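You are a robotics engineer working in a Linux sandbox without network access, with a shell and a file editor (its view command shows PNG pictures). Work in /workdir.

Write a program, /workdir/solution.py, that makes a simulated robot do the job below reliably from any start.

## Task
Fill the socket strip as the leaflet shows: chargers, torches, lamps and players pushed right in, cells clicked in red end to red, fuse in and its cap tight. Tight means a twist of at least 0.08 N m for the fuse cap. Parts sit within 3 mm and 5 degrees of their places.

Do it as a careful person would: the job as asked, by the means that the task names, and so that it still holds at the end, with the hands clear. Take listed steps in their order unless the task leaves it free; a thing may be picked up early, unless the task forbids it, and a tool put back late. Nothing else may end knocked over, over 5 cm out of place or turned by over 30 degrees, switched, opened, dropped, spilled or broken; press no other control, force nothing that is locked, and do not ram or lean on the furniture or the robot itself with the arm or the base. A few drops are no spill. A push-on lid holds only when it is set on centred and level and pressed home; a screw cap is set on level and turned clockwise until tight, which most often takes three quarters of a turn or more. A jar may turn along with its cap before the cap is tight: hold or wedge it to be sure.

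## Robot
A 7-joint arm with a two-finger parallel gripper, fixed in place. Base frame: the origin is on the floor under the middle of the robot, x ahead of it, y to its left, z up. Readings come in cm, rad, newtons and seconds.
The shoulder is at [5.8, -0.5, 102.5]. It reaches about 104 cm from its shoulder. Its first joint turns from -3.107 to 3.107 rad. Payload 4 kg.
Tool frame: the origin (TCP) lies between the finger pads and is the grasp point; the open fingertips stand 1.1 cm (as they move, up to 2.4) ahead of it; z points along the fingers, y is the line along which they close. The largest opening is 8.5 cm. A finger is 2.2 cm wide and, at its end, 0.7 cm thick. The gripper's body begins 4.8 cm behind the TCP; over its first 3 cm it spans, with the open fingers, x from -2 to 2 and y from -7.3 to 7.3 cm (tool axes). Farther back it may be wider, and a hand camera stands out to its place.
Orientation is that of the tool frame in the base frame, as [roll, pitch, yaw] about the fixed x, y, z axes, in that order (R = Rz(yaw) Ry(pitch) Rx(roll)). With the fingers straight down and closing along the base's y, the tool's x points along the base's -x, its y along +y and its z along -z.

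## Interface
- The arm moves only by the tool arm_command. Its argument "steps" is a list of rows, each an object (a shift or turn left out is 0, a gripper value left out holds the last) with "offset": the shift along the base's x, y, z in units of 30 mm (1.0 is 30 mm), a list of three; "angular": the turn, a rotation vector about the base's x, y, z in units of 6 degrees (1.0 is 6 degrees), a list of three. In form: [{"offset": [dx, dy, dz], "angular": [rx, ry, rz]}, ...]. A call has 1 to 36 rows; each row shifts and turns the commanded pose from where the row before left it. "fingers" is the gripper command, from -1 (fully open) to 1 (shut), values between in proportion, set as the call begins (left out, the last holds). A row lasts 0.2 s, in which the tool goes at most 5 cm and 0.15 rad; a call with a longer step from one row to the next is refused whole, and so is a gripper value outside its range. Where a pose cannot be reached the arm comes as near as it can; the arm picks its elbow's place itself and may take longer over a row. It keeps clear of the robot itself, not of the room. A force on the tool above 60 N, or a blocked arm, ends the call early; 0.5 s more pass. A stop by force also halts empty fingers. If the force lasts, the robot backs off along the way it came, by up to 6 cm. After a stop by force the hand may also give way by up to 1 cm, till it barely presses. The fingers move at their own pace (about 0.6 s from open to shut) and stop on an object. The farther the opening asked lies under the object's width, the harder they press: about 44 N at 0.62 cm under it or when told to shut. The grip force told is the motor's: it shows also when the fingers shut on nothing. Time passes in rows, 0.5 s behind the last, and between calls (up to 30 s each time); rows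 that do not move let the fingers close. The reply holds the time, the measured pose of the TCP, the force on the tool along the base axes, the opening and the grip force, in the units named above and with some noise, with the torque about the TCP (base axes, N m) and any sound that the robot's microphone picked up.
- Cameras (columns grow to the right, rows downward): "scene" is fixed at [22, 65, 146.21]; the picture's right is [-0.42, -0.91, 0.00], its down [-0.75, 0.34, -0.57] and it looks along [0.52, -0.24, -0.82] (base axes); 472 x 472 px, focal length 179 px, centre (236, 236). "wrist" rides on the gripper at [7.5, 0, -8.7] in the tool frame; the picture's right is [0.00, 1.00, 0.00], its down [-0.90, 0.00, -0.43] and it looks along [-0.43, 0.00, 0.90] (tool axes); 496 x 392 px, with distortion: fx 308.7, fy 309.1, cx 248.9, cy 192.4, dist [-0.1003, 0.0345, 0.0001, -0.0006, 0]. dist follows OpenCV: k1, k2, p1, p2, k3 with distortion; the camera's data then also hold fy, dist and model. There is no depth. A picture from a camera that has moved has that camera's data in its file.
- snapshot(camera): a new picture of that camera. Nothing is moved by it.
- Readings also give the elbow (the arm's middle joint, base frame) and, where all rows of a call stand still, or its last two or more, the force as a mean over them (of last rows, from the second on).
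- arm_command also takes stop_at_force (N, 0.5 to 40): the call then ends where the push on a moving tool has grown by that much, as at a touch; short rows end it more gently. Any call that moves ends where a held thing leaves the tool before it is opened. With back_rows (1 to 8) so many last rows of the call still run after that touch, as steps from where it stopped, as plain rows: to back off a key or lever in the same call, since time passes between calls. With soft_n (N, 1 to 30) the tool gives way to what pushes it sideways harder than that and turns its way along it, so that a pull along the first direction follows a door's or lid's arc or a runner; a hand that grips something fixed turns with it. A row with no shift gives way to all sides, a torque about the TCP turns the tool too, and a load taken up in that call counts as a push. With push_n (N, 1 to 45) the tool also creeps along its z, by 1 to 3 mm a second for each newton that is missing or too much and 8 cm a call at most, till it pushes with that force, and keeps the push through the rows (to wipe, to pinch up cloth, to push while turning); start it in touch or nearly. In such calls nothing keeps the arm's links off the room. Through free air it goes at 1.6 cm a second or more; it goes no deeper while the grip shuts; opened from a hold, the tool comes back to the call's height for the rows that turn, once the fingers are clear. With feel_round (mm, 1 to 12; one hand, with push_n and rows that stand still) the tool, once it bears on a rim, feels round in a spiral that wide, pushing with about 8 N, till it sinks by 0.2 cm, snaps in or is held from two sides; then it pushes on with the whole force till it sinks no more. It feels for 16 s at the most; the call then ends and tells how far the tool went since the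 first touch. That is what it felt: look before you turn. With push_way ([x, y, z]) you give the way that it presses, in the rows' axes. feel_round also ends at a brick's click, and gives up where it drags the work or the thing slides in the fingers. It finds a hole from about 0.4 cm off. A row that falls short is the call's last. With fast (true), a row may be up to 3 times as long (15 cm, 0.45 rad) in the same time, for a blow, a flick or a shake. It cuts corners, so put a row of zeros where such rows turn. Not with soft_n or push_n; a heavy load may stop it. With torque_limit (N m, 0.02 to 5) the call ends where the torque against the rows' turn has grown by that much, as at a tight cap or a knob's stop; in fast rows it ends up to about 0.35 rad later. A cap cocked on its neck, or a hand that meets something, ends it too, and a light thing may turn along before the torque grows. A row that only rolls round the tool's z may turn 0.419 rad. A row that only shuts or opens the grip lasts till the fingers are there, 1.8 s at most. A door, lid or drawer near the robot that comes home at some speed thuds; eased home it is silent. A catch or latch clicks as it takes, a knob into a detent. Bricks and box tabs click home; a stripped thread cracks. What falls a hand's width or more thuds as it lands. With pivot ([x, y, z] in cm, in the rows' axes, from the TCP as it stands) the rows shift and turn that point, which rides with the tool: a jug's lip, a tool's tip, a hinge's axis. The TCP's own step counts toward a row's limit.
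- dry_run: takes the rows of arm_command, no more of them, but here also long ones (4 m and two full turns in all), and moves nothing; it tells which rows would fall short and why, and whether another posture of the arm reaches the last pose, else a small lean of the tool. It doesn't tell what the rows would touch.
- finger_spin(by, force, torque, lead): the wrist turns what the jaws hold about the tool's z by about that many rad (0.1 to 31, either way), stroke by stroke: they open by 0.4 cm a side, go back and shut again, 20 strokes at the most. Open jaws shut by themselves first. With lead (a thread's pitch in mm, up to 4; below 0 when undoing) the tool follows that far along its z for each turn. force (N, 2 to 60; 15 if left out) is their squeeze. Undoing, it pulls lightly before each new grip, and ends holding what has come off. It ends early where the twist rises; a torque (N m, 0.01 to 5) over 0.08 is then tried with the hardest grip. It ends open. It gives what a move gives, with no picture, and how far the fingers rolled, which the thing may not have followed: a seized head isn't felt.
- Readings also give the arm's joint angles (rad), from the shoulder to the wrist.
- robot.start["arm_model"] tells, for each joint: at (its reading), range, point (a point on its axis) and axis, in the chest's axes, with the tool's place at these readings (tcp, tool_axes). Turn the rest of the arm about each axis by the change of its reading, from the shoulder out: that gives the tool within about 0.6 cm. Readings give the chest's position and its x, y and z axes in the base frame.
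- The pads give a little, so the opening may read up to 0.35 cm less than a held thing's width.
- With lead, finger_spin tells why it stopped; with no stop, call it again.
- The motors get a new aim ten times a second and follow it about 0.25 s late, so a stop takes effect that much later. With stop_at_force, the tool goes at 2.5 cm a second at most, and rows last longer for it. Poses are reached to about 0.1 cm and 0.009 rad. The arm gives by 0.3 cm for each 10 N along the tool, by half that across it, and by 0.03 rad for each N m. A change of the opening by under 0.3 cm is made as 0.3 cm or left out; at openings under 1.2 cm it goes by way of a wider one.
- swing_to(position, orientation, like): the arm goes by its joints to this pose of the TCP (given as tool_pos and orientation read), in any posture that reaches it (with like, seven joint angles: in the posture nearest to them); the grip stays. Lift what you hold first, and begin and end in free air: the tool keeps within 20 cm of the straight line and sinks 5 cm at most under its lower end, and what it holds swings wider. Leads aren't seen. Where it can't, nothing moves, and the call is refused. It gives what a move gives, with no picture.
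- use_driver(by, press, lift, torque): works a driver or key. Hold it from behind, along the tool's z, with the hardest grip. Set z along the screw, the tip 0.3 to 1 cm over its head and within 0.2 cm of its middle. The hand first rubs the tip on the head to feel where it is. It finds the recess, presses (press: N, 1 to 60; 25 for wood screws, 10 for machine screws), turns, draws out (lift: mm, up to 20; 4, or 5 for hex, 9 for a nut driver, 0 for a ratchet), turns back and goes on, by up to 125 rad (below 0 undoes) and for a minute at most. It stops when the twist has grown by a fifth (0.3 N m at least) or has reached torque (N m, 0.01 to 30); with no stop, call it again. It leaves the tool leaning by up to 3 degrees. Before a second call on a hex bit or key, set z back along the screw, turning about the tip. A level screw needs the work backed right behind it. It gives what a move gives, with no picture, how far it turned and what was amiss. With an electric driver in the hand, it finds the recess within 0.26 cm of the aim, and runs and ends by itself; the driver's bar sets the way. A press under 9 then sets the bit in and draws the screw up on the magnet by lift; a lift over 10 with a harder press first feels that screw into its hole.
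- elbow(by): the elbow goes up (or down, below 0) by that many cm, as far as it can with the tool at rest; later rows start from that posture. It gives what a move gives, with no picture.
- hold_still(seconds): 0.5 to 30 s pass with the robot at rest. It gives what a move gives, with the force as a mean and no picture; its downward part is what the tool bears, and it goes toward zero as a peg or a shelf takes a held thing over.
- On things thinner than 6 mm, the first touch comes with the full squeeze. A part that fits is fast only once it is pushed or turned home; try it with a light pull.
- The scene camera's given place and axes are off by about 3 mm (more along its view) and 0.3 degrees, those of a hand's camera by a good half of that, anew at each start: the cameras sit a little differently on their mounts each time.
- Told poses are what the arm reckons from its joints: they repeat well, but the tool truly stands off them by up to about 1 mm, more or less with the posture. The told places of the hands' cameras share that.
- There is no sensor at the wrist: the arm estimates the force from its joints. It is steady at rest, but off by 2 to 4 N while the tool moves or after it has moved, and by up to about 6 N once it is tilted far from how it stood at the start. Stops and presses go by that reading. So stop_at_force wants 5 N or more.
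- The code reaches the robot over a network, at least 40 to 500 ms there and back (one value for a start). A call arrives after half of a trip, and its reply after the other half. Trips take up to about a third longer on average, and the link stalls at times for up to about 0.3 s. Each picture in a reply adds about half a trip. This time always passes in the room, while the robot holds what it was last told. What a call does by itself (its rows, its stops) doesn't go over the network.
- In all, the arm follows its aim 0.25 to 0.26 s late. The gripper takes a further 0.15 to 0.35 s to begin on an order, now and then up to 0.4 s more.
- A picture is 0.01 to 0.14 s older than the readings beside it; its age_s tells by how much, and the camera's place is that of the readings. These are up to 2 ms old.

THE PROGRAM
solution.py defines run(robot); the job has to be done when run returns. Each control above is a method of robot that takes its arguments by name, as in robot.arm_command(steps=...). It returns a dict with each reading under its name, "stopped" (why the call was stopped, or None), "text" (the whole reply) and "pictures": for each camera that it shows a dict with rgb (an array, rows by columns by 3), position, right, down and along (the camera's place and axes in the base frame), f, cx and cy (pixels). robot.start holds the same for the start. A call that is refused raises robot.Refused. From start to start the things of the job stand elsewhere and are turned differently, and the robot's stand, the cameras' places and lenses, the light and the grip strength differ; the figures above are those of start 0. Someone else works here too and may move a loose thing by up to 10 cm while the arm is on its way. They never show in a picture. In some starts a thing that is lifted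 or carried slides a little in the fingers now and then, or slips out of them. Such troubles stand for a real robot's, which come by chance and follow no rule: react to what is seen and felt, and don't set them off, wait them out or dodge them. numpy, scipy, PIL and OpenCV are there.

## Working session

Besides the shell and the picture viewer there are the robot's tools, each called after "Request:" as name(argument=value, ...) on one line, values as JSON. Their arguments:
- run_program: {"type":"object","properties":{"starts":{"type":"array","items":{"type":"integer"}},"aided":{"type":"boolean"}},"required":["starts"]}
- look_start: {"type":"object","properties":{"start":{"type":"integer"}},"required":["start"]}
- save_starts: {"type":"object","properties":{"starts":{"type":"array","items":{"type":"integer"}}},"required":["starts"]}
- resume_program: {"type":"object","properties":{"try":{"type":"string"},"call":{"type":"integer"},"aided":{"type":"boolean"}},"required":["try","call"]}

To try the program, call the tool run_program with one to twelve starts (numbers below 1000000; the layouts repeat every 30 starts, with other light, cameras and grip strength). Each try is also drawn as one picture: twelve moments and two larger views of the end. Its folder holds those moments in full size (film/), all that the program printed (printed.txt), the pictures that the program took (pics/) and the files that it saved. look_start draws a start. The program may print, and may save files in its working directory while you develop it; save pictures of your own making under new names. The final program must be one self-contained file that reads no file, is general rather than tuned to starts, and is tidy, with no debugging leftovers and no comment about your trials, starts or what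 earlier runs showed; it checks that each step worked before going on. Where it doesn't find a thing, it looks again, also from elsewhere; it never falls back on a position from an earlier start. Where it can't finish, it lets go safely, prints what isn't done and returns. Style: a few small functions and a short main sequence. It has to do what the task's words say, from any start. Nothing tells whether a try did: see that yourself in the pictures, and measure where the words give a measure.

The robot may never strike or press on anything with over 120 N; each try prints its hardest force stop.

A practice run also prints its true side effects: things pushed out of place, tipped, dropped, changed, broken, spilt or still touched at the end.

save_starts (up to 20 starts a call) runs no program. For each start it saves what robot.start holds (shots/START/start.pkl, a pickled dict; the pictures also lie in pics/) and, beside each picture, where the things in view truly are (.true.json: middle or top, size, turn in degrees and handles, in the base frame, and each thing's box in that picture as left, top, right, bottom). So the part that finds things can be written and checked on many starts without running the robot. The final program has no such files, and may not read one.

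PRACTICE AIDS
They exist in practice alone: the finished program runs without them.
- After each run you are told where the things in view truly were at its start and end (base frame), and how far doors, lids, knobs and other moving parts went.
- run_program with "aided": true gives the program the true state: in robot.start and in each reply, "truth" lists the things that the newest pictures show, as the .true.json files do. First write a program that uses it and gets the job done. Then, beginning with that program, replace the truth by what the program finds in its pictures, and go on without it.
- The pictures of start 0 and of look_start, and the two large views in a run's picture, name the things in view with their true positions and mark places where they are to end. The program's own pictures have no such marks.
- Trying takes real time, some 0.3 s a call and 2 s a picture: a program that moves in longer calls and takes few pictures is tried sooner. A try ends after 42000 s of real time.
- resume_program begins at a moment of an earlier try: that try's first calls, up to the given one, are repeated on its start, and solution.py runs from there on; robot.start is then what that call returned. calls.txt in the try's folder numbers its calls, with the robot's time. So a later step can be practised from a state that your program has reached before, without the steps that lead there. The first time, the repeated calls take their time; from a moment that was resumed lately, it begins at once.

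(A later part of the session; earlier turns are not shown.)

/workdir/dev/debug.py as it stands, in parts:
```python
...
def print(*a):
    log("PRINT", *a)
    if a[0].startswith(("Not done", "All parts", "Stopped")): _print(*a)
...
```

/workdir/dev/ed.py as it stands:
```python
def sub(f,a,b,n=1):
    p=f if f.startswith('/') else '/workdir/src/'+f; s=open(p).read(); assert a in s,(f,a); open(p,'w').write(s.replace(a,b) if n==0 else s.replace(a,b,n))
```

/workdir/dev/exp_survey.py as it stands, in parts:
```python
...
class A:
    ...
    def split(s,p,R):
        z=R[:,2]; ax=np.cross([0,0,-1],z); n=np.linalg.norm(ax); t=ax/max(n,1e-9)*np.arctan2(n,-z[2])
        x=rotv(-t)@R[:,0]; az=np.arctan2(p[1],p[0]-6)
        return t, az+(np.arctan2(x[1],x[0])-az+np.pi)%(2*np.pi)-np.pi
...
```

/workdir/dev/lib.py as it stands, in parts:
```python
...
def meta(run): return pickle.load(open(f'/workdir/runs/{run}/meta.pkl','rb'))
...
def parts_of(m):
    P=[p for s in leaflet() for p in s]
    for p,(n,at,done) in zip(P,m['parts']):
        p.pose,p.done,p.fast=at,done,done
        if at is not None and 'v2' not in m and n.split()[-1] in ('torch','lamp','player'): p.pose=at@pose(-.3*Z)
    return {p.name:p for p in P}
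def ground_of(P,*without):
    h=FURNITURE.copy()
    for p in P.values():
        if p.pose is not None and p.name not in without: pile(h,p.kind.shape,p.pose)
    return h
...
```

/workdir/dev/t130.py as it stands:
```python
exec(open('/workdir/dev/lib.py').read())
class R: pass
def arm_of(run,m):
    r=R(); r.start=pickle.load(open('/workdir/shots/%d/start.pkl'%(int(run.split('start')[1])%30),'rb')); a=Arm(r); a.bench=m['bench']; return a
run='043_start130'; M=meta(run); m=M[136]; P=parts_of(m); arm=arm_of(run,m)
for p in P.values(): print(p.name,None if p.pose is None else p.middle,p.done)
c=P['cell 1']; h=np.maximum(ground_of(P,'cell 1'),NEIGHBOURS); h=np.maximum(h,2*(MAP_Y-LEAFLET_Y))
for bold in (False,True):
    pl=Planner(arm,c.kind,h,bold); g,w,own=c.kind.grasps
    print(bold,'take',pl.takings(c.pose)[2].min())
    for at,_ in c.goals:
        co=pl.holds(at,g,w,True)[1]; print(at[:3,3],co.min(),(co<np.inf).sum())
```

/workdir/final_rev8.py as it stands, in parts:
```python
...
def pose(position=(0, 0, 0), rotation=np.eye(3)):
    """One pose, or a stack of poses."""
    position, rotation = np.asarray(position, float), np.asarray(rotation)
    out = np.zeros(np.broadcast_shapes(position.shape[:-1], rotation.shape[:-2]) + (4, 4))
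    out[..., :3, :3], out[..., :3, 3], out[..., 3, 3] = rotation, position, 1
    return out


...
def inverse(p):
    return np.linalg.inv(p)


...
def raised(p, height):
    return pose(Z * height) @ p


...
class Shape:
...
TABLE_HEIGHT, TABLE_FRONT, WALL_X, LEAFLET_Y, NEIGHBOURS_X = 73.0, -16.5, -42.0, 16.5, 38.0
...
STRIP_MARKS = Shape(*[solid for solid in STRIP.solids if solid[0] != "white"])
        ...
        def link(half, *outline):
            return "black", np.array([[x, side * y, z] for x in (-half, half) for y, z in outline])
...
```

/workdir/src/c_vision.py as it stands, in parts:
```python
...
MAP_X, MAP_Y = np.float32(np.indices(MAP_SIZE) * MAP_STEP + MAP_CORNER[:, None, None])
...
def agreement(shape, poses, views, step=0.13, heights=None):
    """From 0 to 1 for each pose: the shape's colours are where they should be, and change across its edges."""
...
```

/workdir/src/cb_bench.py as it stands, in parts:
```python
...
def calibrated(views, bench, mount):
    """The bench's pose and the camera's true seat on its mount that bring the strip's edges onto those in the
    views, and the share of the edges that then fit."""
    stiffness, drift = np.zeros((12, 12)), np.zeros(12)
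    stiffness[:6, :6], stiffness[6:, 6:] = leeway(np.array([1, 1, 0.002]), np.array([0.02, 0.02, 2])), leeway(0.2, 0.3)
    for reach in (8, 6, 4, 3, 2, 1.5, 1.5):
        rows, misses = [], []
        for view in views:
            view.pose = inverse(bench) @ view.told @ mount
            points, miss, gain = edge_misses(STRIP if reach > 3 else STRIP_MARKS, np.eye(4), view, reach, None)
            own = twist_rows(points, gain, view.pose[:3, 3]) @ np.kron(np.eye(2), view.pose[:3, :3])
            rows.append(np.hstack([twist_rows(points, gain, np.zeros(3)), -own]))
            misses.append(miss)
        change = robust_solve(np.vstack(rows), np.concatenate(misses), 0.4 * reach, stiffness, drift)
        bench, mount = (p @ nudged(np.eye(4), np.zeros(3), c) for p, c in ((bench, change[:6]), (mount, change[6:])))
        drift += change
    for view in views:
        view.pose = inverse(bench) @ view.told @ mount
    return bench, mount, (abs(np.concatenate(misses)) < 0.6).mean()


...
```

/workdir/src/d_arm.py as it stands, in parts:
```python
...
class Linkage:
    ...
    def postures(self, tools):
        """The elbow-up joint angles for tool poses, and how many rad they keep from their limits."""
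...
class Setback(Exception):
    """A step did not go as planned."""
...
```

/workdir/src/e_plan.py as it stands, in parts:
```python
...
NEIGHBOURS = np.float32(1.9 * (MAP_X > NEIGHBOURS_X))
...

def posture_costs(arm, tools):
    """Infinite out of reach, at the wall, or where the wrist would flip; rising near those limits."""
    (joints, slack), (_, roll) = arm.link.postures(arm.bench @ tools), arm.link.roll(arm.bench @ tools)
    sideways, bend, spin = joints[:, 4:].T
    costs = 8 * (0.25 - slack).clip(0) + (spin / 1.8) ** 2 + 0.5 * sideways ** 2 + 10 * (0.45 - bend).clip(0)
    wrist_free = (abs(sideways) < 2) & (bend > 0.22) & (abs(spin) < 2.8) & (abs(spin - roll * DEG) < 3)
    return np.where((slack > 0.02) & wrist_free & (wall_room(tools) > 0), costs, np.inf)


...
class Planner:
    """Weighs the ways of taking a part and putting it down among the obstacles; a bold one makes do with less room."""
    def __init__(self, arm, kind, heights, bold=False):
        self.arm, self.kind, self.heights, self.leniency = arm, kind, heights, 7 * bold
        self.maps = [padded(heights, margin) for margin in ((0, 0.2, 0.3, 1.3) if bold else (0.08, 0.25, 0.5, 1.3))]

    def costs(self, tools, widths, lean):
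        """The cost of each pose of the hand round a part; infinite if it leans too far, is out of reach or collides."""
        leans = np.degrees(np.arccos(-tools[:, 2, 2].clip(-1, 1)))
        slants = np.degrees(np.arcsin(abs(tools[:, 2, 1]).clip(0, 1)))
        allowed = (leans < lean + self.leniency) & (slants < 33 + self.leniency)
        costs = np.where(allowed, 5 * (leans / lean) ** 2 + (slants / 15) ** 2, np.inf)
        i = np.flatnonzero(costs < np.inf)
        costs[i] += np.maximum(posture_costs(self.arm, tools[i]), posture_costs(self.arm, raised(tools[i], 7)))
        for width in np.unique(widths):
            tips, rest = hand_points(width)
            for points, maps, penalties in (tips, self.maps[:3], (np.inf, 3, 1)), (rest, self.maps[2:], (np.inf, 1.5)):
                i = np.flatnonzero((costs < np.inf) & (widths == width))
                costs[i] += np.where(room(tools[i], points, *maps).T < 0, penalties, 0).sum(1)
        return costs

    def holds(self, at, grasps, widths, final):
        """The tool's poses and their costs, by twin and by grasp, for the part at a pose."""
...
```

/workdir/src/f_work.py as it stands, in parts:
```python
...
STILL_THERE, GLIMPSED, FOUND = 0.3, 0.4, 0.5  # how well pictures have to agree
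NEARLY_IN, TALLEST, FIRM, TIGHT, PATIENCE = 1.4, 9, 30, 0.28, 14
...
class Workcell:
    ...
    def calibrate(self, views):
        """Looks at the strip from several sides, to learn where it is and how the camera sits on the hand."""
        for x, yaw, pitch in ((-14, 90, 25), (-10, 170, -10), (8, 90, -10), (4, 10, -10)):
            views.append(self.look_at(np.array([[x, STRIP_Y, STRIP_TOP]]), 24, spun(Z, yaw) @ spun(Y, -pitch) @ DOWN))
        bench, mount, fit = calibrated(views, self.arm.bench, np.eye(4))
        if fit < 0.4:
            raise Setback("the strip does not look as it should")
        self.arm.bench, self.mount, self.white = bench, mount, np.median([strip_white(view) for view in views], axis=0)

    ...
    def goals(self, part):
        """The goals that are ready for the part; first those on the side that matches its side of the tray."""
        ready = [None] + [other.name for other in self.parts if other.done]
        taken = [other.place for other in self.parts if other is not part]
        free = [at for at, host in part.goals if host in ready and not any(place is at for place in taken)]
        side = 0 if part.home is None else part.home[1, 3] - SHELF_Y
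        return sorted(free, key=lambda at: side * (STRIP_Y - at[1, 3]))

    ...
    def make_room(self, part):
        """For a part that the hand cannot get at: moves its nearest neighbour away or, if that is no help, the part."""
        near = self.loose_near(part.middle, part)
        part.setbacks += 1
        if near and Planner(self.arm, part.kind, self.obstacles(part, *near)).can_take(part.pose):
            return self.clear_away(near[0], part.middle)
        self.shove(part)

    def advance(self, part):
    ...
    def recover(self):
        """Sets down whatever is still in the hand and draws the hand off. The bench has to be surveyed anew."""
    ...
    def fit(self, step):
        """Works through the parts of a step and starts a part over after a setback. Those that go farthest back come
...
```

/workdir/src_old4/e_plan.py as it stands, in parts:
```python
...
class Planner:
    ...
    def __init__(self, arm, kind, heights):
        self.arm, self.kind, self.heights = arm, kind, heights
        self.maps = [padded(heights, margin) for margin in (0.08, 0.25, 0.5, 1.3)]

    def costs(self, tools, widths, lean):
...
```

```bash
cd /workdir && cp -r src src_old14 && python - <<'E'
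import sys; sys.path.insert(0,'dev')
from ed import sub
sub('cb_bench.py','''    views, and the share of the edges that then fit."""
''','''    views, and how well its marks then agree. The bench is first slid along the strip to where they agree best."""
    for view in views:
        view.pose = inverse(bench) @ view.told @ mount
    slides = pose(np.outer(np.arange(-12, 12, 0.1), X))
    bench = bench @ slides[agreement(STRIP_MARKS, slides, views, 0.2).argmax()]
''')
sub('cb_bench.py','''return bench, mount, (abs(np.concatenate(misses)) < 0.6).mean()''','''return bench, mount, agreement(STRIP_MARKS, np.eye(4)[None], views)[0]''')
sub('f_work.py','if fit < 0.4:','if fit < GLIMPSED:')
sub('f_work.py','''                part.setbacks += 1
                self.recover()
''','''                part.setbacks += 1
                self.recover()
            if sum(part.setbacks for part in self.parts) > 3 * PATIENCE:
                raise Setback("too much has gone wrong")
''')
E
grep -H "END cpu" runs/04[034]_*/log.txt | cut -c6-200; for s in 137 138 139 140 141 142 144 145 146 147 148; do echo "-- $s"; grep -E "PRINT|SHOVE|CLEAR|PRESS HOME [a-z]+ [a-z]+|PRESS HOME cell|leant|SLID" runs/044_start$s/log.txt | grep -v "All parts" | cut -c1-130; done
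```

```text
040_start114/log.txt:2120 END cpu 174 setbacks {'black charger': 1, 'purple charger': 1, 'cell 1': 1}
040_start117/log.txt:1476 END cpu 132 setbacks {'red torch': 1}
040_start120/log.txt:1270 END cpu 113 setbacks {}
040_start121/log.txt:1273 END cpu 113 setbacks {}
040_start122/log.txt:1209 END cpu 116 setbacks {}
040_start123/log.txt:1667 END cpu 117 setbacks {'yellow torch': 1}
040_start124/log.txt:1384 END cpu 131 setbacks {'cell 4': 1}
040_start125/log.txt:2165 END cpu 178 setbacks {'yellow torch': 3}
040_start126/log.txt:2865 END cpu 415 setbacks {'black charger': 2, 'teal charger': 1, 'cell 4': 1}
040_start127/log.txt:1322 END cpu 115 setbacks {}
043_start125/log.txt:1684 END cpu 138 setbacks {'cell 3': 1}
043_start128/log.txt:1640 END cpu 124 setbacks {}
043_start129/log.txt:1648 END cpu 143 setbacks {'cell 3': 2, 'yellow torch': 1}
043_start130/log.txt:2045 END cpu 271 setbacks {'cell 1': 14, 'cell 3': 1, 'cell 4': 1}
043_start131/log.txt:1231 END cpu 108 setbacks {}
043_start132/log.txt:1486 END cpu 131 setbacks {'cell 4': 1}
043_start133/log.txt:1778 END cpu 157 setbacks {'teal charger': 1, 'cell 2': 1}
043_start134/log.txt:1571 END cpu 121 setbacks {}
043_start135/log.txt:1376 END cpu 114 setbacks {}
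043_start136/log.txt:1980 END cpu 185 setbacks {'black charger': 1, 'grey charger': 3}
044_start137/log.txt:1503 END cpu 133 setbacks {'white charger': 1, 'cell 2': 1}
044_start138/log.txt:1608 END cpu 131 setbacks {'cell 4': 2, 'yellow torch': 1}
044_start139/log.txt:1703 END cpu 110 setbacks {}
044_start140/log.txt:1314 END cpu 107 setbacks {}
044_start141/log.txt:1273 END cpu 103 setbacks {}
044_start142/log.txt:1561 END cpu 104 setbacks {}
044_start143/log.txt:16360 END cpu 1362 setbacks {'fuse': 3, 'black charger': 10, 'teal charger': 14, 'white charger': 8, 'purple charger': 15, 'grey charger': 12}
044_start144/log.txt:1503 END cpu 101 setbacks {}
044_start145/log.txt:1451 END cpu 106 setbacks {}
044_start146/log.txt:1524 END cpu 125 setbacks {'teal charger': 1}
044_start147/log.txt:1377 END cpu 125 setbacks {'teal charger': 1}
044_start148/log.txt:2025 END cpu 155 setbacks {'teal charger': 2, 'purple charger': 1, 'red torch': 1, 'pink player': 2}
-- 137
 569 PRINT white charger: it left the fingers
 657   hold 0.20 best 0.57 at 1.8 SLID w 5.2 at [32.05  1.44  2.71] tilt 90 view 74
 858 PRINT cell 2: it left the fingers
-- 138
 587   hold 0.25 best 0.34 at 3.8 SLID w 6.88 at [19.88 -1.34  4.91] tilt 4 view 63
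 901 PRINT cell 4: it left the fingers
 901 PRINT cell 4: it slipped out of the fingers
 951   SHOVE [12.26 -4.1   3.22] lean 14 slant -10 yaw 2 by [11.  0.  0.] 2.2s
1234   PRESS HOME green lamp True [0. 0. 0. 0. 4. 0.]
1418 PRINT yellow torch: it left the fingers
1418 PRINT yellow torch: it slipped out of the fingers
-- 139
 183   CLEAR AWAY white charger [-22.33   9.5    4.  ]
 588   PRESS HOME teal charger False [0.   0.   0.35 0.   0.   0.  ]
-- 140
1241   PRESS HOME yellow torch False [ 0.    0.    0.35 -4.    0.    0.  ]
-- 141
-- 142
1092   PRESS HOME red torch True [0. 0. 0. 0. 4. 0.]
1194   PRESS HOME green lamp True [0. 0. 0. 0. 4. 0.]
-- 144
1286   PRESS HOME orange lamp True [0. 0. 0. 0. 4. 0.]
1423   PRESS HOME yellow torch True [0.   0.   0.12 0.   4.   0.  ]
-- 145
-- 146
 410   hold 0.45 best 0.59 at 0.4 SLID w 5.19 at [3.04 9.58 8.29] tilt 0 view 42
 625 PRINT teal charger: it left the fingers
 625 PRINT teal charger: it slipped out of the fingers
-- 147
 575 PRINT teal charger: it left the fingers
-- 148
 442 PRINT purple charger: it left the fingers
 442 PRINT purple charger: it slipped out of the fingers
 552   SHOVE [35.35 -4.62  5.11] lean 14 slant -10 yaw 43 by [-2.12  2.12  0.  ] 1.0s
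 932 PRINT teal charger: it cannot be put there as it is held
 934 PRINT teal charger: it cannot be put there as it is held
 936 PRINT teal charger: it cannot be put there as it is held
1386 PRINT red torch: it left the fingers
1386 PRINT red torch: it slipped out of the fingers
1642 PRINT pink player: it cannot be put there as it is held
1644 PRINT pink player: it cannot be put there as it is held
1646 PRINT pink player: it cannot be put there as it is held
1685 PRINT pink player: it cannot be put there as it is held
1687 PRINT pink player: it cannot be put there as it is held
1688 PRINT pink player: it cannot be put there as it is held
```

```bash
cd /workdir && grep -v glimpse runs/044_start148/log.txt | awk '($1>=860 && $1<=1010) || ($1>=1600 && $1<=1790)' | cut -c1-200; echo; grep -v glimpse runs/044_start138/log.txt | awk '($1>=560 && $1<=640) || ($1>=885 && $1<=1040)' | cut -c1-200
```

```text
 860   find teal charger 0.75 at [-33.     0.23   2.6 ] tilt 90 views [88, 89]
 860   plan [-32.3   -0.46   3.18] lean 30 slant -0 yaw -45 w 6.8 askew 0 -> [  0.     0.17   3.    -0.    -0.   -90.  ] 0.8s
 871   in_view 0.64 teal charger at [-33.     0.23   2.6 ] tilt 90 view 90
 879       lower True off [-0.01  0.04  0.  ] 0.2 F 0.3 J [ 0.99  0.92 -0.08  1.58 -0.84  0.27 -1.82]
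 883   hold 0.60 best 0.60 at 0.0  w 6.79 at [-32.93   0.3    6.09] tilt 90 view 91
 887       #416 elbow z 9.17 F [1.9, -0.2, -0.7] Tz -0.18 w 6.79  {'out of reach, approached as far as the arm can': 'row 1'}
 893   hold 0.65 best 0.65 at 0.1  w 6.79 at [0.   0.21 7.86] tilt 0 view 92
 893   put [-0.57  0.17  4.82] lean 60 slant 0 yaw -0
 900       lower True off [-0.05 -0.01  0.05] 0.3 F 0.3 J [ 1.25  1.33  0.42  0.97  0.6   1.29 -2.15]
 904 == FIT teal charger #424 view 92
 917   find teal charger 0.93 at [-0.01  0.25  3.87] tilt 0 views [93, 94]
 917   plan [-0.01  1.24  5.58] lean 0 slant -0 yaw 90 w 5.2 askew 0 -> goal 0.0s
 921   in_view 0.66 teal charger at [-0.01  0.25  3.87] tilt 0 view 95
 928       lower True off [-0.02  0.01  0.03] 0.2 F 1.6 J [ 0.49  1.06 -0.41  1.04  0.4   1.11 -0.09]
 932   hold 0.66 best 0.66 at 0.1  w 5.21 at [-0.03  0.33  7.77] tilt 1 view 96
 932 PRINT teal charger: it cannot be put there as it is held
 934 PRINT teal charger: it cannot be put there as it is held
 936 PRINT teal charger: it cannot be put there as it is held
 940   hold 0.65 best 0.65 at 0.0  w 5.21 at [-10.02   0.25   7.95] tilt 1 view 97
 940   put [-10.     1.17   5.65] lean 0 slant 0 yaw 90
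 947       lower True off [0.07 0.06 0.07] 0.5 F 1.7 J [ 0.65  1.05 -0.39  1.05  0.37  1.11 -0.24]
 952 == FIT teal charger #448 view 97
 960   find teal charger 0.93 at [-9.91  0.19  3.83] tilt 0 views [98, 99]
 960   plan [-9.91 -0.61  5.69] lean 10 slant -0 yaw 90 w 5.2 askew 0 -> goal 0.0s
 966   in_view 0.68 teal charger at [-9.91  0.19  3.83] tilt 0 view 100
 973       lower True off [-0.    0.01 -0.  ] 0.3 F 1.0 J [ 0.69  1.13 -0.34  0.86  0.29  1.36 -0.17]
 977   hold 0.63 best 0.63 at -0.1  w 5.21 at [-9.9   0.24  7.89] tilt 0 view 101
 983   hold 0.69 best 0.69 at -0.1  w 5.21 at [-5.22  9.53  8.9 ] tilt 0 view 102
 983   put [-4.44  9.5   6.73] lean 10 slant 0 yaw -180
 988       lower False off [-0.06 -0.09  1.92] 0.1 F -0.3 J [ 0.74  1.28 -0.44  0.41  0.59  1.5   1.43]
 991       tap [-4.19  9.5 ] z 8.95 F 10.0
 995       tap [-4.69  9.5 ] z 8.17 F 3.2
 998       tap [-4.44  9.5 ] z 8.66 F 7.3
1005       #479 arm_command z 6.70 F [-6.7, -7.6, 21.0] Tz -0.03 w 5.21  {'heard': 'snap'}
1008       press 7.94/5 7.82/9 7.53/13 7.26/15 7.16/20 6.70/21 end 6.70/1 snap
1600       tap [-11.96   9.79] z 16.69 F 7.4
1604       #803 arm_command z 15.95 F [-0.6, -3.6, 19.0] Tz -0.01 w 1.0  {'heard': 'snap'}
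1607       press 16.60/11 16.41/16 16.38/20 15.95/19 end 15.96/2 snap
1618   find green lamp 0.97 at [-11.92   9.55  10.75] tilt 1 views [174, 175]
1618   confirmed green lamp at [-11.96   9.5   10.75] tilt 0
1618 == FIT pink player #811 view 175
1627   find pink player 0.88 at [-3.62 -8.52  3.94] tilt 0 views [176, 177]
1627   plan [-3.62 -9.41  6.21] lean 10 slant 0 yaw 90 w 1.2 askew 0 -> goal 0.3s
1632   in_view 0.69 pink player at [-3.62 -8.52  3.94] tilt 0 view 178
1639       lower True off [-0.03 -0.   -0.04] 0.5 F -0.1 J [ 0.71  0.72  0.02  1.75 -0.07  0.51  0.14]
1642   hold 0.64 best 0.64 at 0.1  w 1.2 at [-3.62 -8.52  6.44] tilt 0 view 179
1642 PRINT pink player: it cannot be put there as it is held
1644 PRINT pink player: it cannot be put there as it is held
1646 PRINT pink player: it cannot be put there as it is held
1649   hold 0.65 best 0.65 at 0.1  w 1.2 at [-8.64 -8.46  6.38] tilt 0 view 180
1649   put [-8.61 -9.38  6.23] lean 10 slant 0 yaw 90
1655       lower True off [-0.01 -0.02  0.01] 0.4 F 2.0 J [ 0.84  0.71  0.06  1.77 -0.07  0.49  0.04]
1660 == FIT pink player #834 view 180
1668   find pink player 0.86 at [-8.59 -8.51  3.96] tilt 1 views [181, 182]
1668   plan [-8.59 -9.38  6.23] lean 10 slant -0 yaw 90 w 1.2 askew 0 -> goal 0.1s
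1674   in_view 0.67 pink player at [-8.59 -8.51  3.96] tilt 1 view 183
1682       lower True off [-0.03  0.03 -0.01] 0.2 F 0.8 J [ 0.83  0.72  0.05  1.75 -0.07  0.51  0.04]
1685   hold 0.64 best 0.64 at 0.2  w 1.2 at [-8.56 -8.45  6.46] tilt 0 view 184
1685 PRINT pink player: it cannot be put there as it is held
1687 PRINT pink player: it cannot be put there as it is held
1688 PRINT pink player: it cannot be put there as it is held
1692   hold 0.64 best 0.64 at 0.2  w 1.2 at [-8.56 -8.36  6.48] tilt 0 view 185
1692   put [-8.61 -9.35  6.23] lean 10 slant 0 yaw 90
1698       lower True off [ 0.01 -0.02  0.03] 0.2 F 1.5 J [ 0.83  0.71  0.06  1.76 -0.09  0.49  0.07]
1703 == FIT yellow torch #858 view 185
1709   find yellow torch 0.76 at [-22.92 -11.98   0.8 ] tilt 85 views [186, 187]
1709   plan [-23.05 -11.98   2.28] lean 5 slant 5 yaw 88 w 6.9 askew 0 -> [-35.55   0.1    1.05   0.    90.     0.  ] 1.4s
1715   in_view 0.61 yellow torch at [-22.92 -11.98   0.8 ] tilt 85 view 188
1722       lower True off [-0.08  0.02  0.  ] 0.2 F 2.7 J [ 1.23  0.87  0.18  1.55 -0.08  0.76 -0.3 ]
1726   hold 0.58 best 0.58 at -0.1  w 6.91 at [-22.97 -11.96   5.72] tilt 85 view 189
1731   hold 0.61 best 0.61 at -0.1  w 6.91 at [-33.05   0.17   3.13] tilt 90 view 190
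1731   put [-33.     0.12   2.59] lean 0 slant 0 yaw 90
1736       lower True off [ 0.09 -0.03 -0.02] 0.6 F -0.6 J [ 1.22  1.15  0.12  0.86 -0.12  1.14 -0.34]
1740 == FIT yellow torch #878 view 190
1746   find yellow torch 0.82 at [-32.83   0.02   0.8 ] tilt 85 views [191, 192]
1746   plan [-31.34  -0.01   3.07] lean 35 slant -0 yaw 179 w 2.0 askew 0 -> [-3.61 -8.5   1.6   0.    0.    0.  ] 1.2s
1754   in_view 0.72 yellow torch at [-32.83   0.02   0.8 ] tilt 85 view 193
1761       lower True off [-0.02 -0.08  0.03] 0.3 F 0.2 J [ 0.57  1.23 -0.73  1.16  0.1   0.81  1.42]
1764   hold 0.52 best 0.52 at -0.1  w 1.99 at [-32.74   0.03   2.86] tilt 85 view 194
1774   hold 0.54 best 0.54 at 0.1  w 1.99 at [-3.54 -8.48  6.65] tilt 0 view 195
1774   put [-1.45 -8.5   5.82] lean 50 slant -0 yaw -0
1779       lower True off [-0.1  -0.03  0.14] 0.2 F 3.8 J [ 0.22  1.14 -0.11  1.19 -0.66  1.37 -0.75]
1784 == FIT yellow torch #900 view 195

 567   in_view 0.65 teal charger at [31.54  0.56  2.59] tilt 90 view 61
 574       lower True off [-0.04  0.04  0.01] 0.4 F 1.2 J [ 0.28  1.37  0.16  0.44 -0.34  1.83 -0.36]
 577   hold 0.59 best 0.59 at 0.0  w 6.8 at [31.52  0.65  4.54] tilt 90 view 62
 587   hold 0.25 best 0.34 at 3.8 SLID w 6.88 at [19.88 -1.34  4.91] tilt 4 view 63
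 589   hold 0.36 best 0.36 at -0.2  w 6.88 at [20.01  0.26  7.81] tilt 0 view 64
 589   put [21.06  0.17  7.77] lean 60 slant 0 yaw 180
 594       lower False off [0.01 0.05 1.37] 0.2 F 1.9 J [-0.08  1.33 -0.57  0.89 -0.3   1.59  2.19]
 598 == FIT teal charger #309 view 64
 606   find teal charger 0.72 at [22.04 -0.01  5.6 ] tilt 90 views [65, 66]
 616   find teal charger 0.81 at [21.75 -0.03  5.6 ] tilt 90 views [67, 68]
 616   plan [21.44 -0.03  6.75] lean 40 slant -0 yaw 0 w 6.8 askew 0 -> [ 20.     0.17   3.    -0.    -0.   -90.  ] 1.0s
 622       #321 elbow z 12.82 F [0.3, 0.7, 1.9] Tz 0.0 w 8.51  {'out of reach, approached as far as the arm can': 'row 1'}
 627   in_view 0.65 teal charger at [21.75 -0.03  5.6 ] tilt 90 view 69
 633       lower True off [0.01 0.01 0.03] 0.2 F 2.5 J [ 1.18  0.94  0.49  1.61  0.45  0.76 -2.  ]
 636   hold 0.58 best 0.58 at 0.0  w 6.8 at [21.82  0.    7.51] tilt 90 view 70
 891   in_view 0.64 cell 4 at [ 17.84 -10.61   1.87] tilt 90 view 102
 896       lower True off [0.07 0.02 0.03] 0.3 F 1.6 J [ 0.81  0.71  0.41  1.94 -0.48  0.59 -0.87]
 899   hold 0.50 best 0.50 at -0.1  w 1.4 at [ 17.82 -10.49   3.83] tilt 90 view 103
 899       #480 arm_command z 9.27 F [1.0, -1.4, 0.8] Tz 0.05 w 0.0 stopped in row 6: the held thing left the tool; the commanded pose is  
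 901 PRINT cell 4: it left the fingers
 901 PRINT cell 4: it slipped out of the fingers
 905 == FIT cell 4 #483 view 103
 905 == SURVEY #483
 948       #506 elbow z 8.31 F [1.2, -0.3, 1.5] Tz 0.07 w 8.51  {'out of reach, approached as far as the arm can': 'row 1'}
 951   find cell 4 0.85 at [15.57 -3.69  0.71] tilt 90 views [112, 113]
 951   MAKE ROOM
 951   SHOVE [12.26 -4.1   3.22] lean 14 slant -10 yaw 2 by [11.  0.  0.] 2.2s
 966       lower True off [-0.03 -0.01 -0.  ] 0.3 F 1.9 J [ 0.44  0.75 -0.14  1.89 -0.31  0.41 -1.03]
 976 == FIT cell 4 #517 view 113
 984   find cell 4 0.75 at [26.53 -3.65  0.71] tilt 90 views [114, 115]
 984   plan [26.46 -3.25  2.7 ] lean 20 slant -0 yaw 99 w 4.9 askew 0 -> [ 17.85 -10.6    1.87   0.    90.     0.  ] 0.8s
 989   in_view 0.53 cell 4 at [26.53 -3.65  0.71] tilt 90 view 116
 995       lower True off [ 0.06 -0.03  0.  ] 0.5 F 1.5 J [ 0.37  1.07 -0.27  1.15  0.38  1.3   0.22]
 998   hold 0.42 best 0.42 at -0.1  w 5.08 at [26.59 -3.59  5.12] tilt 90 view 117
1001   hold 0.46 best 0.46 at 0.0  w 5.08 at [ 17.9  -10.56   3.86] tilt 90 view 118
1001   put [ 17.85 -10.74   4.04] lean 5 slant 0 yaw 90
1006       lower False off [-0.02  0.03  0.37] 0.2 F 1.3 J [ 0.34  0.74 -0.31  1.83  0.35  0.71 -0.07]
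1009 == FIT cell 4 #537 view 118
1017   find cell 4 0.90 at [ 17.76 -10.74   1.88] tilt 90 views [119, 120]
1017   plan [ 17.74 -10.74   4.13] lean 0 slant 0 yaw 0 w 1.4 askew 0 -> goal 0.3s
1021   in_view 0.66 cell 4 at [ 17.76 -10.74   1.88] tilt 90 view 121
1026       lower True off [-0.06  0.02 -0.04] 0.1 F 1.7 J [ 0.59  0.68  0.07  1.93 -0.08  0.53 -1.24]
1029   hold 0.54 best 0.54 at -0.2  w 1.4 at [ 17.77 -10.64   3.87] tilt 90 view 122
1034   hold 0.53 best 0.53 at -0.1  w 1.4 at [11.06  8.08 10.45] tilt 90 view 123
1034   put [11.02  8.    9.7 ] lean 0 slant 0 yaw -0
1039       lower False off [0.01 0.06 0.51] 0.2 F 0.7 J [ 0.76  0.88  0.09  1.19 -0.08  1.07 -1.45]
1040       #557 arm_command z 9.80 F [-1.7, -4.0, 10.0] Tz 0.13 w 1.4  {'heard': 'snap'}
```

```bash
cd /workdir && cat > dev/t148.py <<'E'
exec(open('/workdir/dev/t130.py').read().split("run='043")[0])
run='044_start148'; M=meta(run)
for n,name in ((96,'teal charger'),(179,'pink player'),(184,'pink player')):
    m=M[n]; P=parts_of(m); arm=arm_of(run,m); c=P[name]; h=np.maximum(ground_of(P,name),NEIGHBOURS); h=np.maximum(h,2*(MAP_Y-LEAFLET_Y))
    pl=Planner(arm,c.kind,h,True); tools,co=pl.holds(c.goals[0][0],inverse(m['in_hand'])[None],[round(m['width'],1)],True); tools=tools[:,0]
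    for t,k in zip(tools,co):
        j,s=arm.link.postures(arm.bench@t); j7,s7=arm.link.postures(arm.bench@raised(t,7)); print(name,k,j,'slack %.3f'%s,'raised',j7,'%.3f'%s7)
E
python dev/t148.py
```

```text
teal charger [2.58] [ 0.76  1.27  0.    0.45 -0.    1.43  1.59] slack 0.199 raised [ 0.76  1.24  0.    0.28 -0.    1.62  1.59] 0.025
pink player [2.03] [ 0.41  1.17  0.    0.51 -0.07  1.3   0.39] slack 0.258 raised [ 0.41  1.17  0.    0.28 -0.06  1.53  0.38] 0.026
pink player [inf] [ 0.46  1.41  0.    0.    0.06  1.9  -2.8 ] slack -0.250 raised [ 0.46  1.33  0.    0.    0.06  1.98 -2.8 ] -0.250
pink player [2.07] [ 0.41  1.17  0.    0.5  -0.07  1.31  0.39] slack 0.255 raised [ 0.41  1.17  0.    0.27 -0.06  1.54  0.38] 0.020
pink player [inf] [ 0.46  1.41  0.    0.    0.06  1.9  -2.8 ] slack -0.250 raised [ 0.46  1.33  0.    0.    0.06  1.98 -2.8 ] -0.250
```

```bash
cd /workdir && python - <<'E'
import sys; sys.path.insert(0,'dev')
from ed import sub
sub('e_plan.py','def posture_costs(arm, tools):','def posture_costs(arm, tools, margin=0.02):')
sub('e_plan.py','(slack > 0.02) & wrist_free','(slack > margin) & wrist_free')
sub('e_plan.py','''        self.arm, self.kind, self.heights, self.leniency = arm, kind, heights, 7 * bold
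''','''        self.arm, self.kind, self.heights = arm, kind, heights
        self.leniency, self.joint_margin = (7, -0.01) if bold else (0, 0.02)
''')
sub('e_plan.py','''        costs[i] += np.maximum(posture_costs(self.arm, tools[i]), posture_costs(self.arm, raised(tools[i], 7)))
''','''        costs[i] += np.maximum(*(posture_costs(self.arm, raised(tools[i], up), self.joint_margin) for up in (0, 7)))
''')
E
awk 'length>120' src/*.py; cat dev/mc.py; grep -v glimpse runs/044_start143/log.txt | grep -E "PRINT" | cut -c6-90 | sort | uniq -c | sort -rn | head -30
```

```text
# Monte-Carlo: can the planner get a part that lies anywhere?  mc.py NAMEREGEX first count
exec(open('/workdir/dev/ptest.py').read().rsplit("if __name__",1)[0])
def drop(c,p,rng,goal):
    k=p.kind; ground=c.ground(p)
    for _ in range(200):
        a,b=p.middle[:2],goal[:2,3]; mode=rng.integers(3)
        xy=(a+rng.normal(size=2)*5) if mode==0 else (a+(b-a)*rng.random()+rng.normal(size=2)*3) if mode==1 else b+rng.normal(size=2)*4
        if not(-40<xy[0]<38 and -15.5<xy[1]<16): continue
        at=spun(Z,rng.uniform(0,360))@k.rests[rng.integers(len(k.rests))]; at[:2,3]+=xy-apply(at,k.shape.middle)[:2]
        if 'ON' and k.twins is FLIPPED and at[2,2]>.5 or k is KINDS['fuse'] and at[2,2]>.5 or k.twins is SAME and at[2,2]>.5: continue
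        pts=apply(at,k.shape.surface(.2)); at=raised(at,(ground[map_cells(pts)]-pts[:,2]).max())
        for n in range(6):
            new=settled(k.shape,at,ground); d=abs(new-at).max(); at=new
            if d<.02: break
        else: continue
        pts=apply(at,k.shape.surface(.2))
        if (cv2.erode(ground,np.ones((3,3)))[map_cells(pts)]-pts[:,2]).max()>.1: continue
        under=ground[map_cells(pts)]; touch=pts[:,2]-under<.15
        if ((under>FURNITURE[map_cells(pts)]+.1)&touch).any() and rng.random()<.85: continue
        return k.levelled(at)
def trial(a):
    seed,pat=a; rng=np.random.default_rng(seed); i=rng.integers(30); c,steps=layout(i,0)
    names=[p for p in c.parts if re.search(pat,p.name)]; target=names[rng.integers(len(names))]
    for p in c.parts:
        goal=c.goals(p)[0]
        if p is target: break
        p.pose,p.done=goal,True
    p.pose=at=drop(c,p,rng,goal); s=''
    if at is None: return ''
    for n in range(9):
        try: (tool,_,w),place=Planner(c.arm,p.kind,c.obstacles(p)).first_move(p.pose,goal,np.zeros)
        except Setback as e:
            near=sorted([o for o in c.parts if not o.done and o is not p and o.distance(p.middle)<10],key=lambda o:np.linalg.norm(o.middle-p.middle)); p.setbacks+=1
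            if near and Planner(c.arm,p.kind,c.obstacles(p,*near)).can_take(p.pose): near[0].pose=None; s+=' ROOM'; continue
            why='noonward' if Planner(c.arm,p.kind,c.obstacles(p)).can_take(p.pose) else 'nograsp'; t0=time.process_time()
            try: a,b=Planner(c.arm,p.kind,c.obstacles(p)).shove(p.pose,c.whim(p))
            except Setback:
                s+=' STUCK %s far%.0f'%(why,np.linalg.norm(c.arm.link.to_wrist(c.arm.bench@pose(p.middle+2*Z)@DOWN))); break
            d=(b-a)[:3,3]; s+=' SHOVE(%s %.0f,%.0f %.0fs)'%(why[:3],*d[:2],time.process_time()-t0); p.pose=pose(d-unit(d))@p.pose
            for _ in range(3): p.pose=settled(p.kind.shape,p.pose,c.ground(p))
            p.pose=p.kind.levelled(p.pose); continue
        s+=' %s>'%desc(tool)
        if np.allclose(place,goal): s+='G'; break
        s+='seat' if p.kind.is_seat(place) else 'tab'; p.pose=p.kind.levelled(place)
    return '%d L%d %s at %s axis %s %s'%(seed,i,p.name,apply(at,p.kind.shape.middle).round(1),at[:3,2].round(1),s)
if __name__=='__main__':
    with Pool(2) as pl: R=[r for r in pl.imap(trial,[(s,sys.argv[1]) for s in range(int(sys.argv[2]),int(sys.argv[2])+int(sys.argv[3]))]) if r]
    for r in R:
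        if not r.endswith('G') or len(sys.argv)>4 and 'SHOVE' in r: print(r[:200])
    print(len(R),'trials; failed',sum(not r.endswith('G') for r in R),'room',sum('ROOM' in r for r in R),'shoved',sum('SHOVE' in r for r in R),'moves',np.bincount([r.count('>') for r in R if r.endswith('G')]))
     13 PRINT grey charger: its pins did not find their holes
     13 PRINT black charger: its pins did not find their holes
     12 PRINT teal charger: its pins did not find their holes
     12  PRINT teal charger: its pins did not find their holes
     10  PRINT grey charger: its pins did not find their holes
      9  PRINT teal charger: it did not click in
      8 PRINT white charger: its pins did not find their holes
      8 PRINT purple charger: its pins did not find their holes
      7 PRINT purple charger: it did not click in
      6 PRINT white charger: it did not click in
      6 PRINT teal charger: it did not click in
      4 PRINT grey charger: it did not click in
      3 PRINT fuse: it was not found
      3  PRINT grey charger: it did not click in
      2  PRINT white charger: the fingers closed to 0.0 cm, not 5.2 cm
      2  PRINT purple charger: it has been moved
      1 PRINT white charger: it was not found
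      1 PRINT purple charger: it does not sit in its place
      1 PRINT black charger: it does not sit in its place
      1  PRINT white charger: it does not sit in its place
      1  PRINT teal charger: the fingers closed to 0.0 cm, not 5.2 cm
      1  PRINT purple charger: there is no way to get at it
      1  PRINT purple charger: the fingers met something on their way down
      1  PRINT purple charger: the arm was stopped on its way (stopped in row 8: the arm was 
      1  PRINT purple charger: the arm was stopped on its way (stopped in row 11: the arm was
      1  PRINT grey charger: it does not sit in its place
      1  PRINT black charger: there is no way to get at it
      1  PRINT black charger: the fingers met something on their way down
      1  PRINT black charger: the fingers closed to 0.0 cm, not 5.2 cm
      1  PRINT black charger: it does not sit in its place
```

```bash
cd /workdir && sed -i 's/        p.pose,p.done=goal,True/        p.pose,p.place,p.done=goal,goal,True/' dev/mc.py && nproc && (time timeout 560 python dev/mc.py "." 1000 260) 2>&1 | tail -50
```

```text
2

real	9m20.009s
user	0m1.558s
sys	0m0.079s
```

```bash
cd /workdir && pkill -f dev/mc.py; python - <<'E'
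s=open('/workdir/dev/mc.py').read()
s=s.replace("""    with Pool(2) as pl: R=[r for r in pl.imap(trial,[(s,sys.argv[1]) for s in range(int(sys.argv[2]),int(sys.argv[2])+int(sys.argv[3]))]) if r]
    for r in R:
        if not r.endswith('G') or len(sys.argv)>4 and 'SHOVE' in r: print(r[:200])
""","""    R=[]
    with Pool(2) as pl:
        for r in pl.imap_unordered(trial,[(s,sys.argv[1]) for s in range(int(sys.argv[2]),int(sys.argv[2])+int(sys.argv[3]))]):
            if r: R.append(r); print(r[:260],flush=True)
""")
open('/workdir/dev/mc.py','w').write(s)
E
OMP_NUM_THREADS=1 OPENBLAS_NUM_THREADS=1 nohup python dev/mc.py "." 1000 300 > /tmp/mc1.txt 2>&1 &
sleep 420; wc -l /tmp/mc1.txt; grep -v "G$" /tmp/mc1.txt
```

```text
128 /tmp/mc1.txt
1000 L6 cell 2 at [ 1.4 15.9  0.7] axis [-1.  -0.2 -0. ]  STUCK nograsp far78
1004 L21 fuse at [-8.6  4.6  0.3] axis [-1.   0.1 -0. ]  STUCK nograsp far57
1007 L1 fuse cap at [37.9 -5.5  1.3] axis [-0.9 -0.4 -0. ]  STUCK nograsp far69
1005 L12 fuse cap at [1.4 3.9 1.3] axis [ 0.  -0.2 -1. ]  ROOM SHOVE(noo 3,0 1s) ROOM SHOVE(noo 3,0 1s) SHOVE(noo 3,0 1s) SHOVE(noo 3,0 1s) SHOVE(noo 3,0 1s) SHOVE(noo -3,0 1s) SHOVE(noo -3,0 1s)
1010 L20 fuse cap at [-23.2   5.1   1.1] axis [-0.  0. -1.]  ROOM ROOM SHOVE(noo -3,0 1s) SHOVE(noo 3,0 1s) SHOVE(noo -3,0 1s) SHOVE(noo 3,0 1s) SHOVE(noo -3,0 1s) SHOVE(noo -2,2 1s) SHOVE(noo 0,-3 1s)
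1058 L29 fuse at [-19.9   2.6   1.7] axis [ 0. -0. -1.]  ROOM SHOVE(noo -2,-2 2s) SHOVE(noo -3,0 1s) SHOVE(noo 3,0 1s) SHOVE(noo -3,0 1s) SHOVE(noo 3,0 1s) SHOVE(noo -3,0 1s) SHOVE(noo -3,0 1s) SHOVE(noo -3,0 2s)
1046 L0 fuse cap at [27.  -9.1  1.8] axis [ 0.  0. -1.]  ROOM ROOM SHOVE(noo -2,-2 3s) SHOVE(noo 2,-2 3s) SHOVE(noo 2,2 4s) SHOVE(noo 3,0 4s) SHOVE(noo -3,0 4s) SHOVE(noo 2,-2 4s) SHOVE(noo -3,0 4s)
1066 L28 cell 1 at [-4.   5.   2.4] axis [ 0. -0. -1.]  SHOVE(noo -3,0 1s) SHOVE(noo -3,0 1s) SHOVE(noo 3,0 1s) SHOVE(noo 3,0 1s) SHOVE(noo 3,0 1s) SHOVE(noo -3,0 1s) SHOVE(noo -3,0 1s) SHOVE(noo -3,0 1s) SHOVE(noo -3,0 1s)
1072 L23 cell 2 at [-5.1  5.2  2.4] axis [0. 0. 1.]  SHOVE(noo -3,0 1s) SHOVE(noo -3,0 1s) SHOVE(noo 3,0 1s) SHOVE(noo 3,0 1s) SHOVE(noo 3,0 1s) SHOVE(noo -3,0 1s) SHOVE(noo -3,0 1s) SHOVE(noo -3,0 1s) SHOVE(noo -3,0 1s)
1081 L17 cell 1 at [-10.9  13.8   2.4] axis [-0. -0. -1.]  SHOVE(nog 3,0 3s) SHOVE(nog 3,0 3s) SHOVE(nog 5,0 3s) SHOVE(nog 23,0 3s) SHOVE(noo 3,0 2s) SHOVE(noo 3,0 1s) SHOVE(noo -3,0 1s) SHOVE(noo -3,0 1s) SHOVE(noo 3,0 2s)
1092 L29 fuse at [-14.8   5.1   0.3] axis [ 0.3 -1.  -0. ]  SHOVE(nog 3,0 1s) STUCK nograsp far69
1097 L2 cell 1 at [-9.7  8.5  6.4] axis [0. 0. 1.]  SHOVE(nog 0,7 1s) STUCK nograsp far72
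1124 L26 teal charger at [33.9 15.1  3.1] axis [ 0. -0. -1.]  STUCK noonward far81
```

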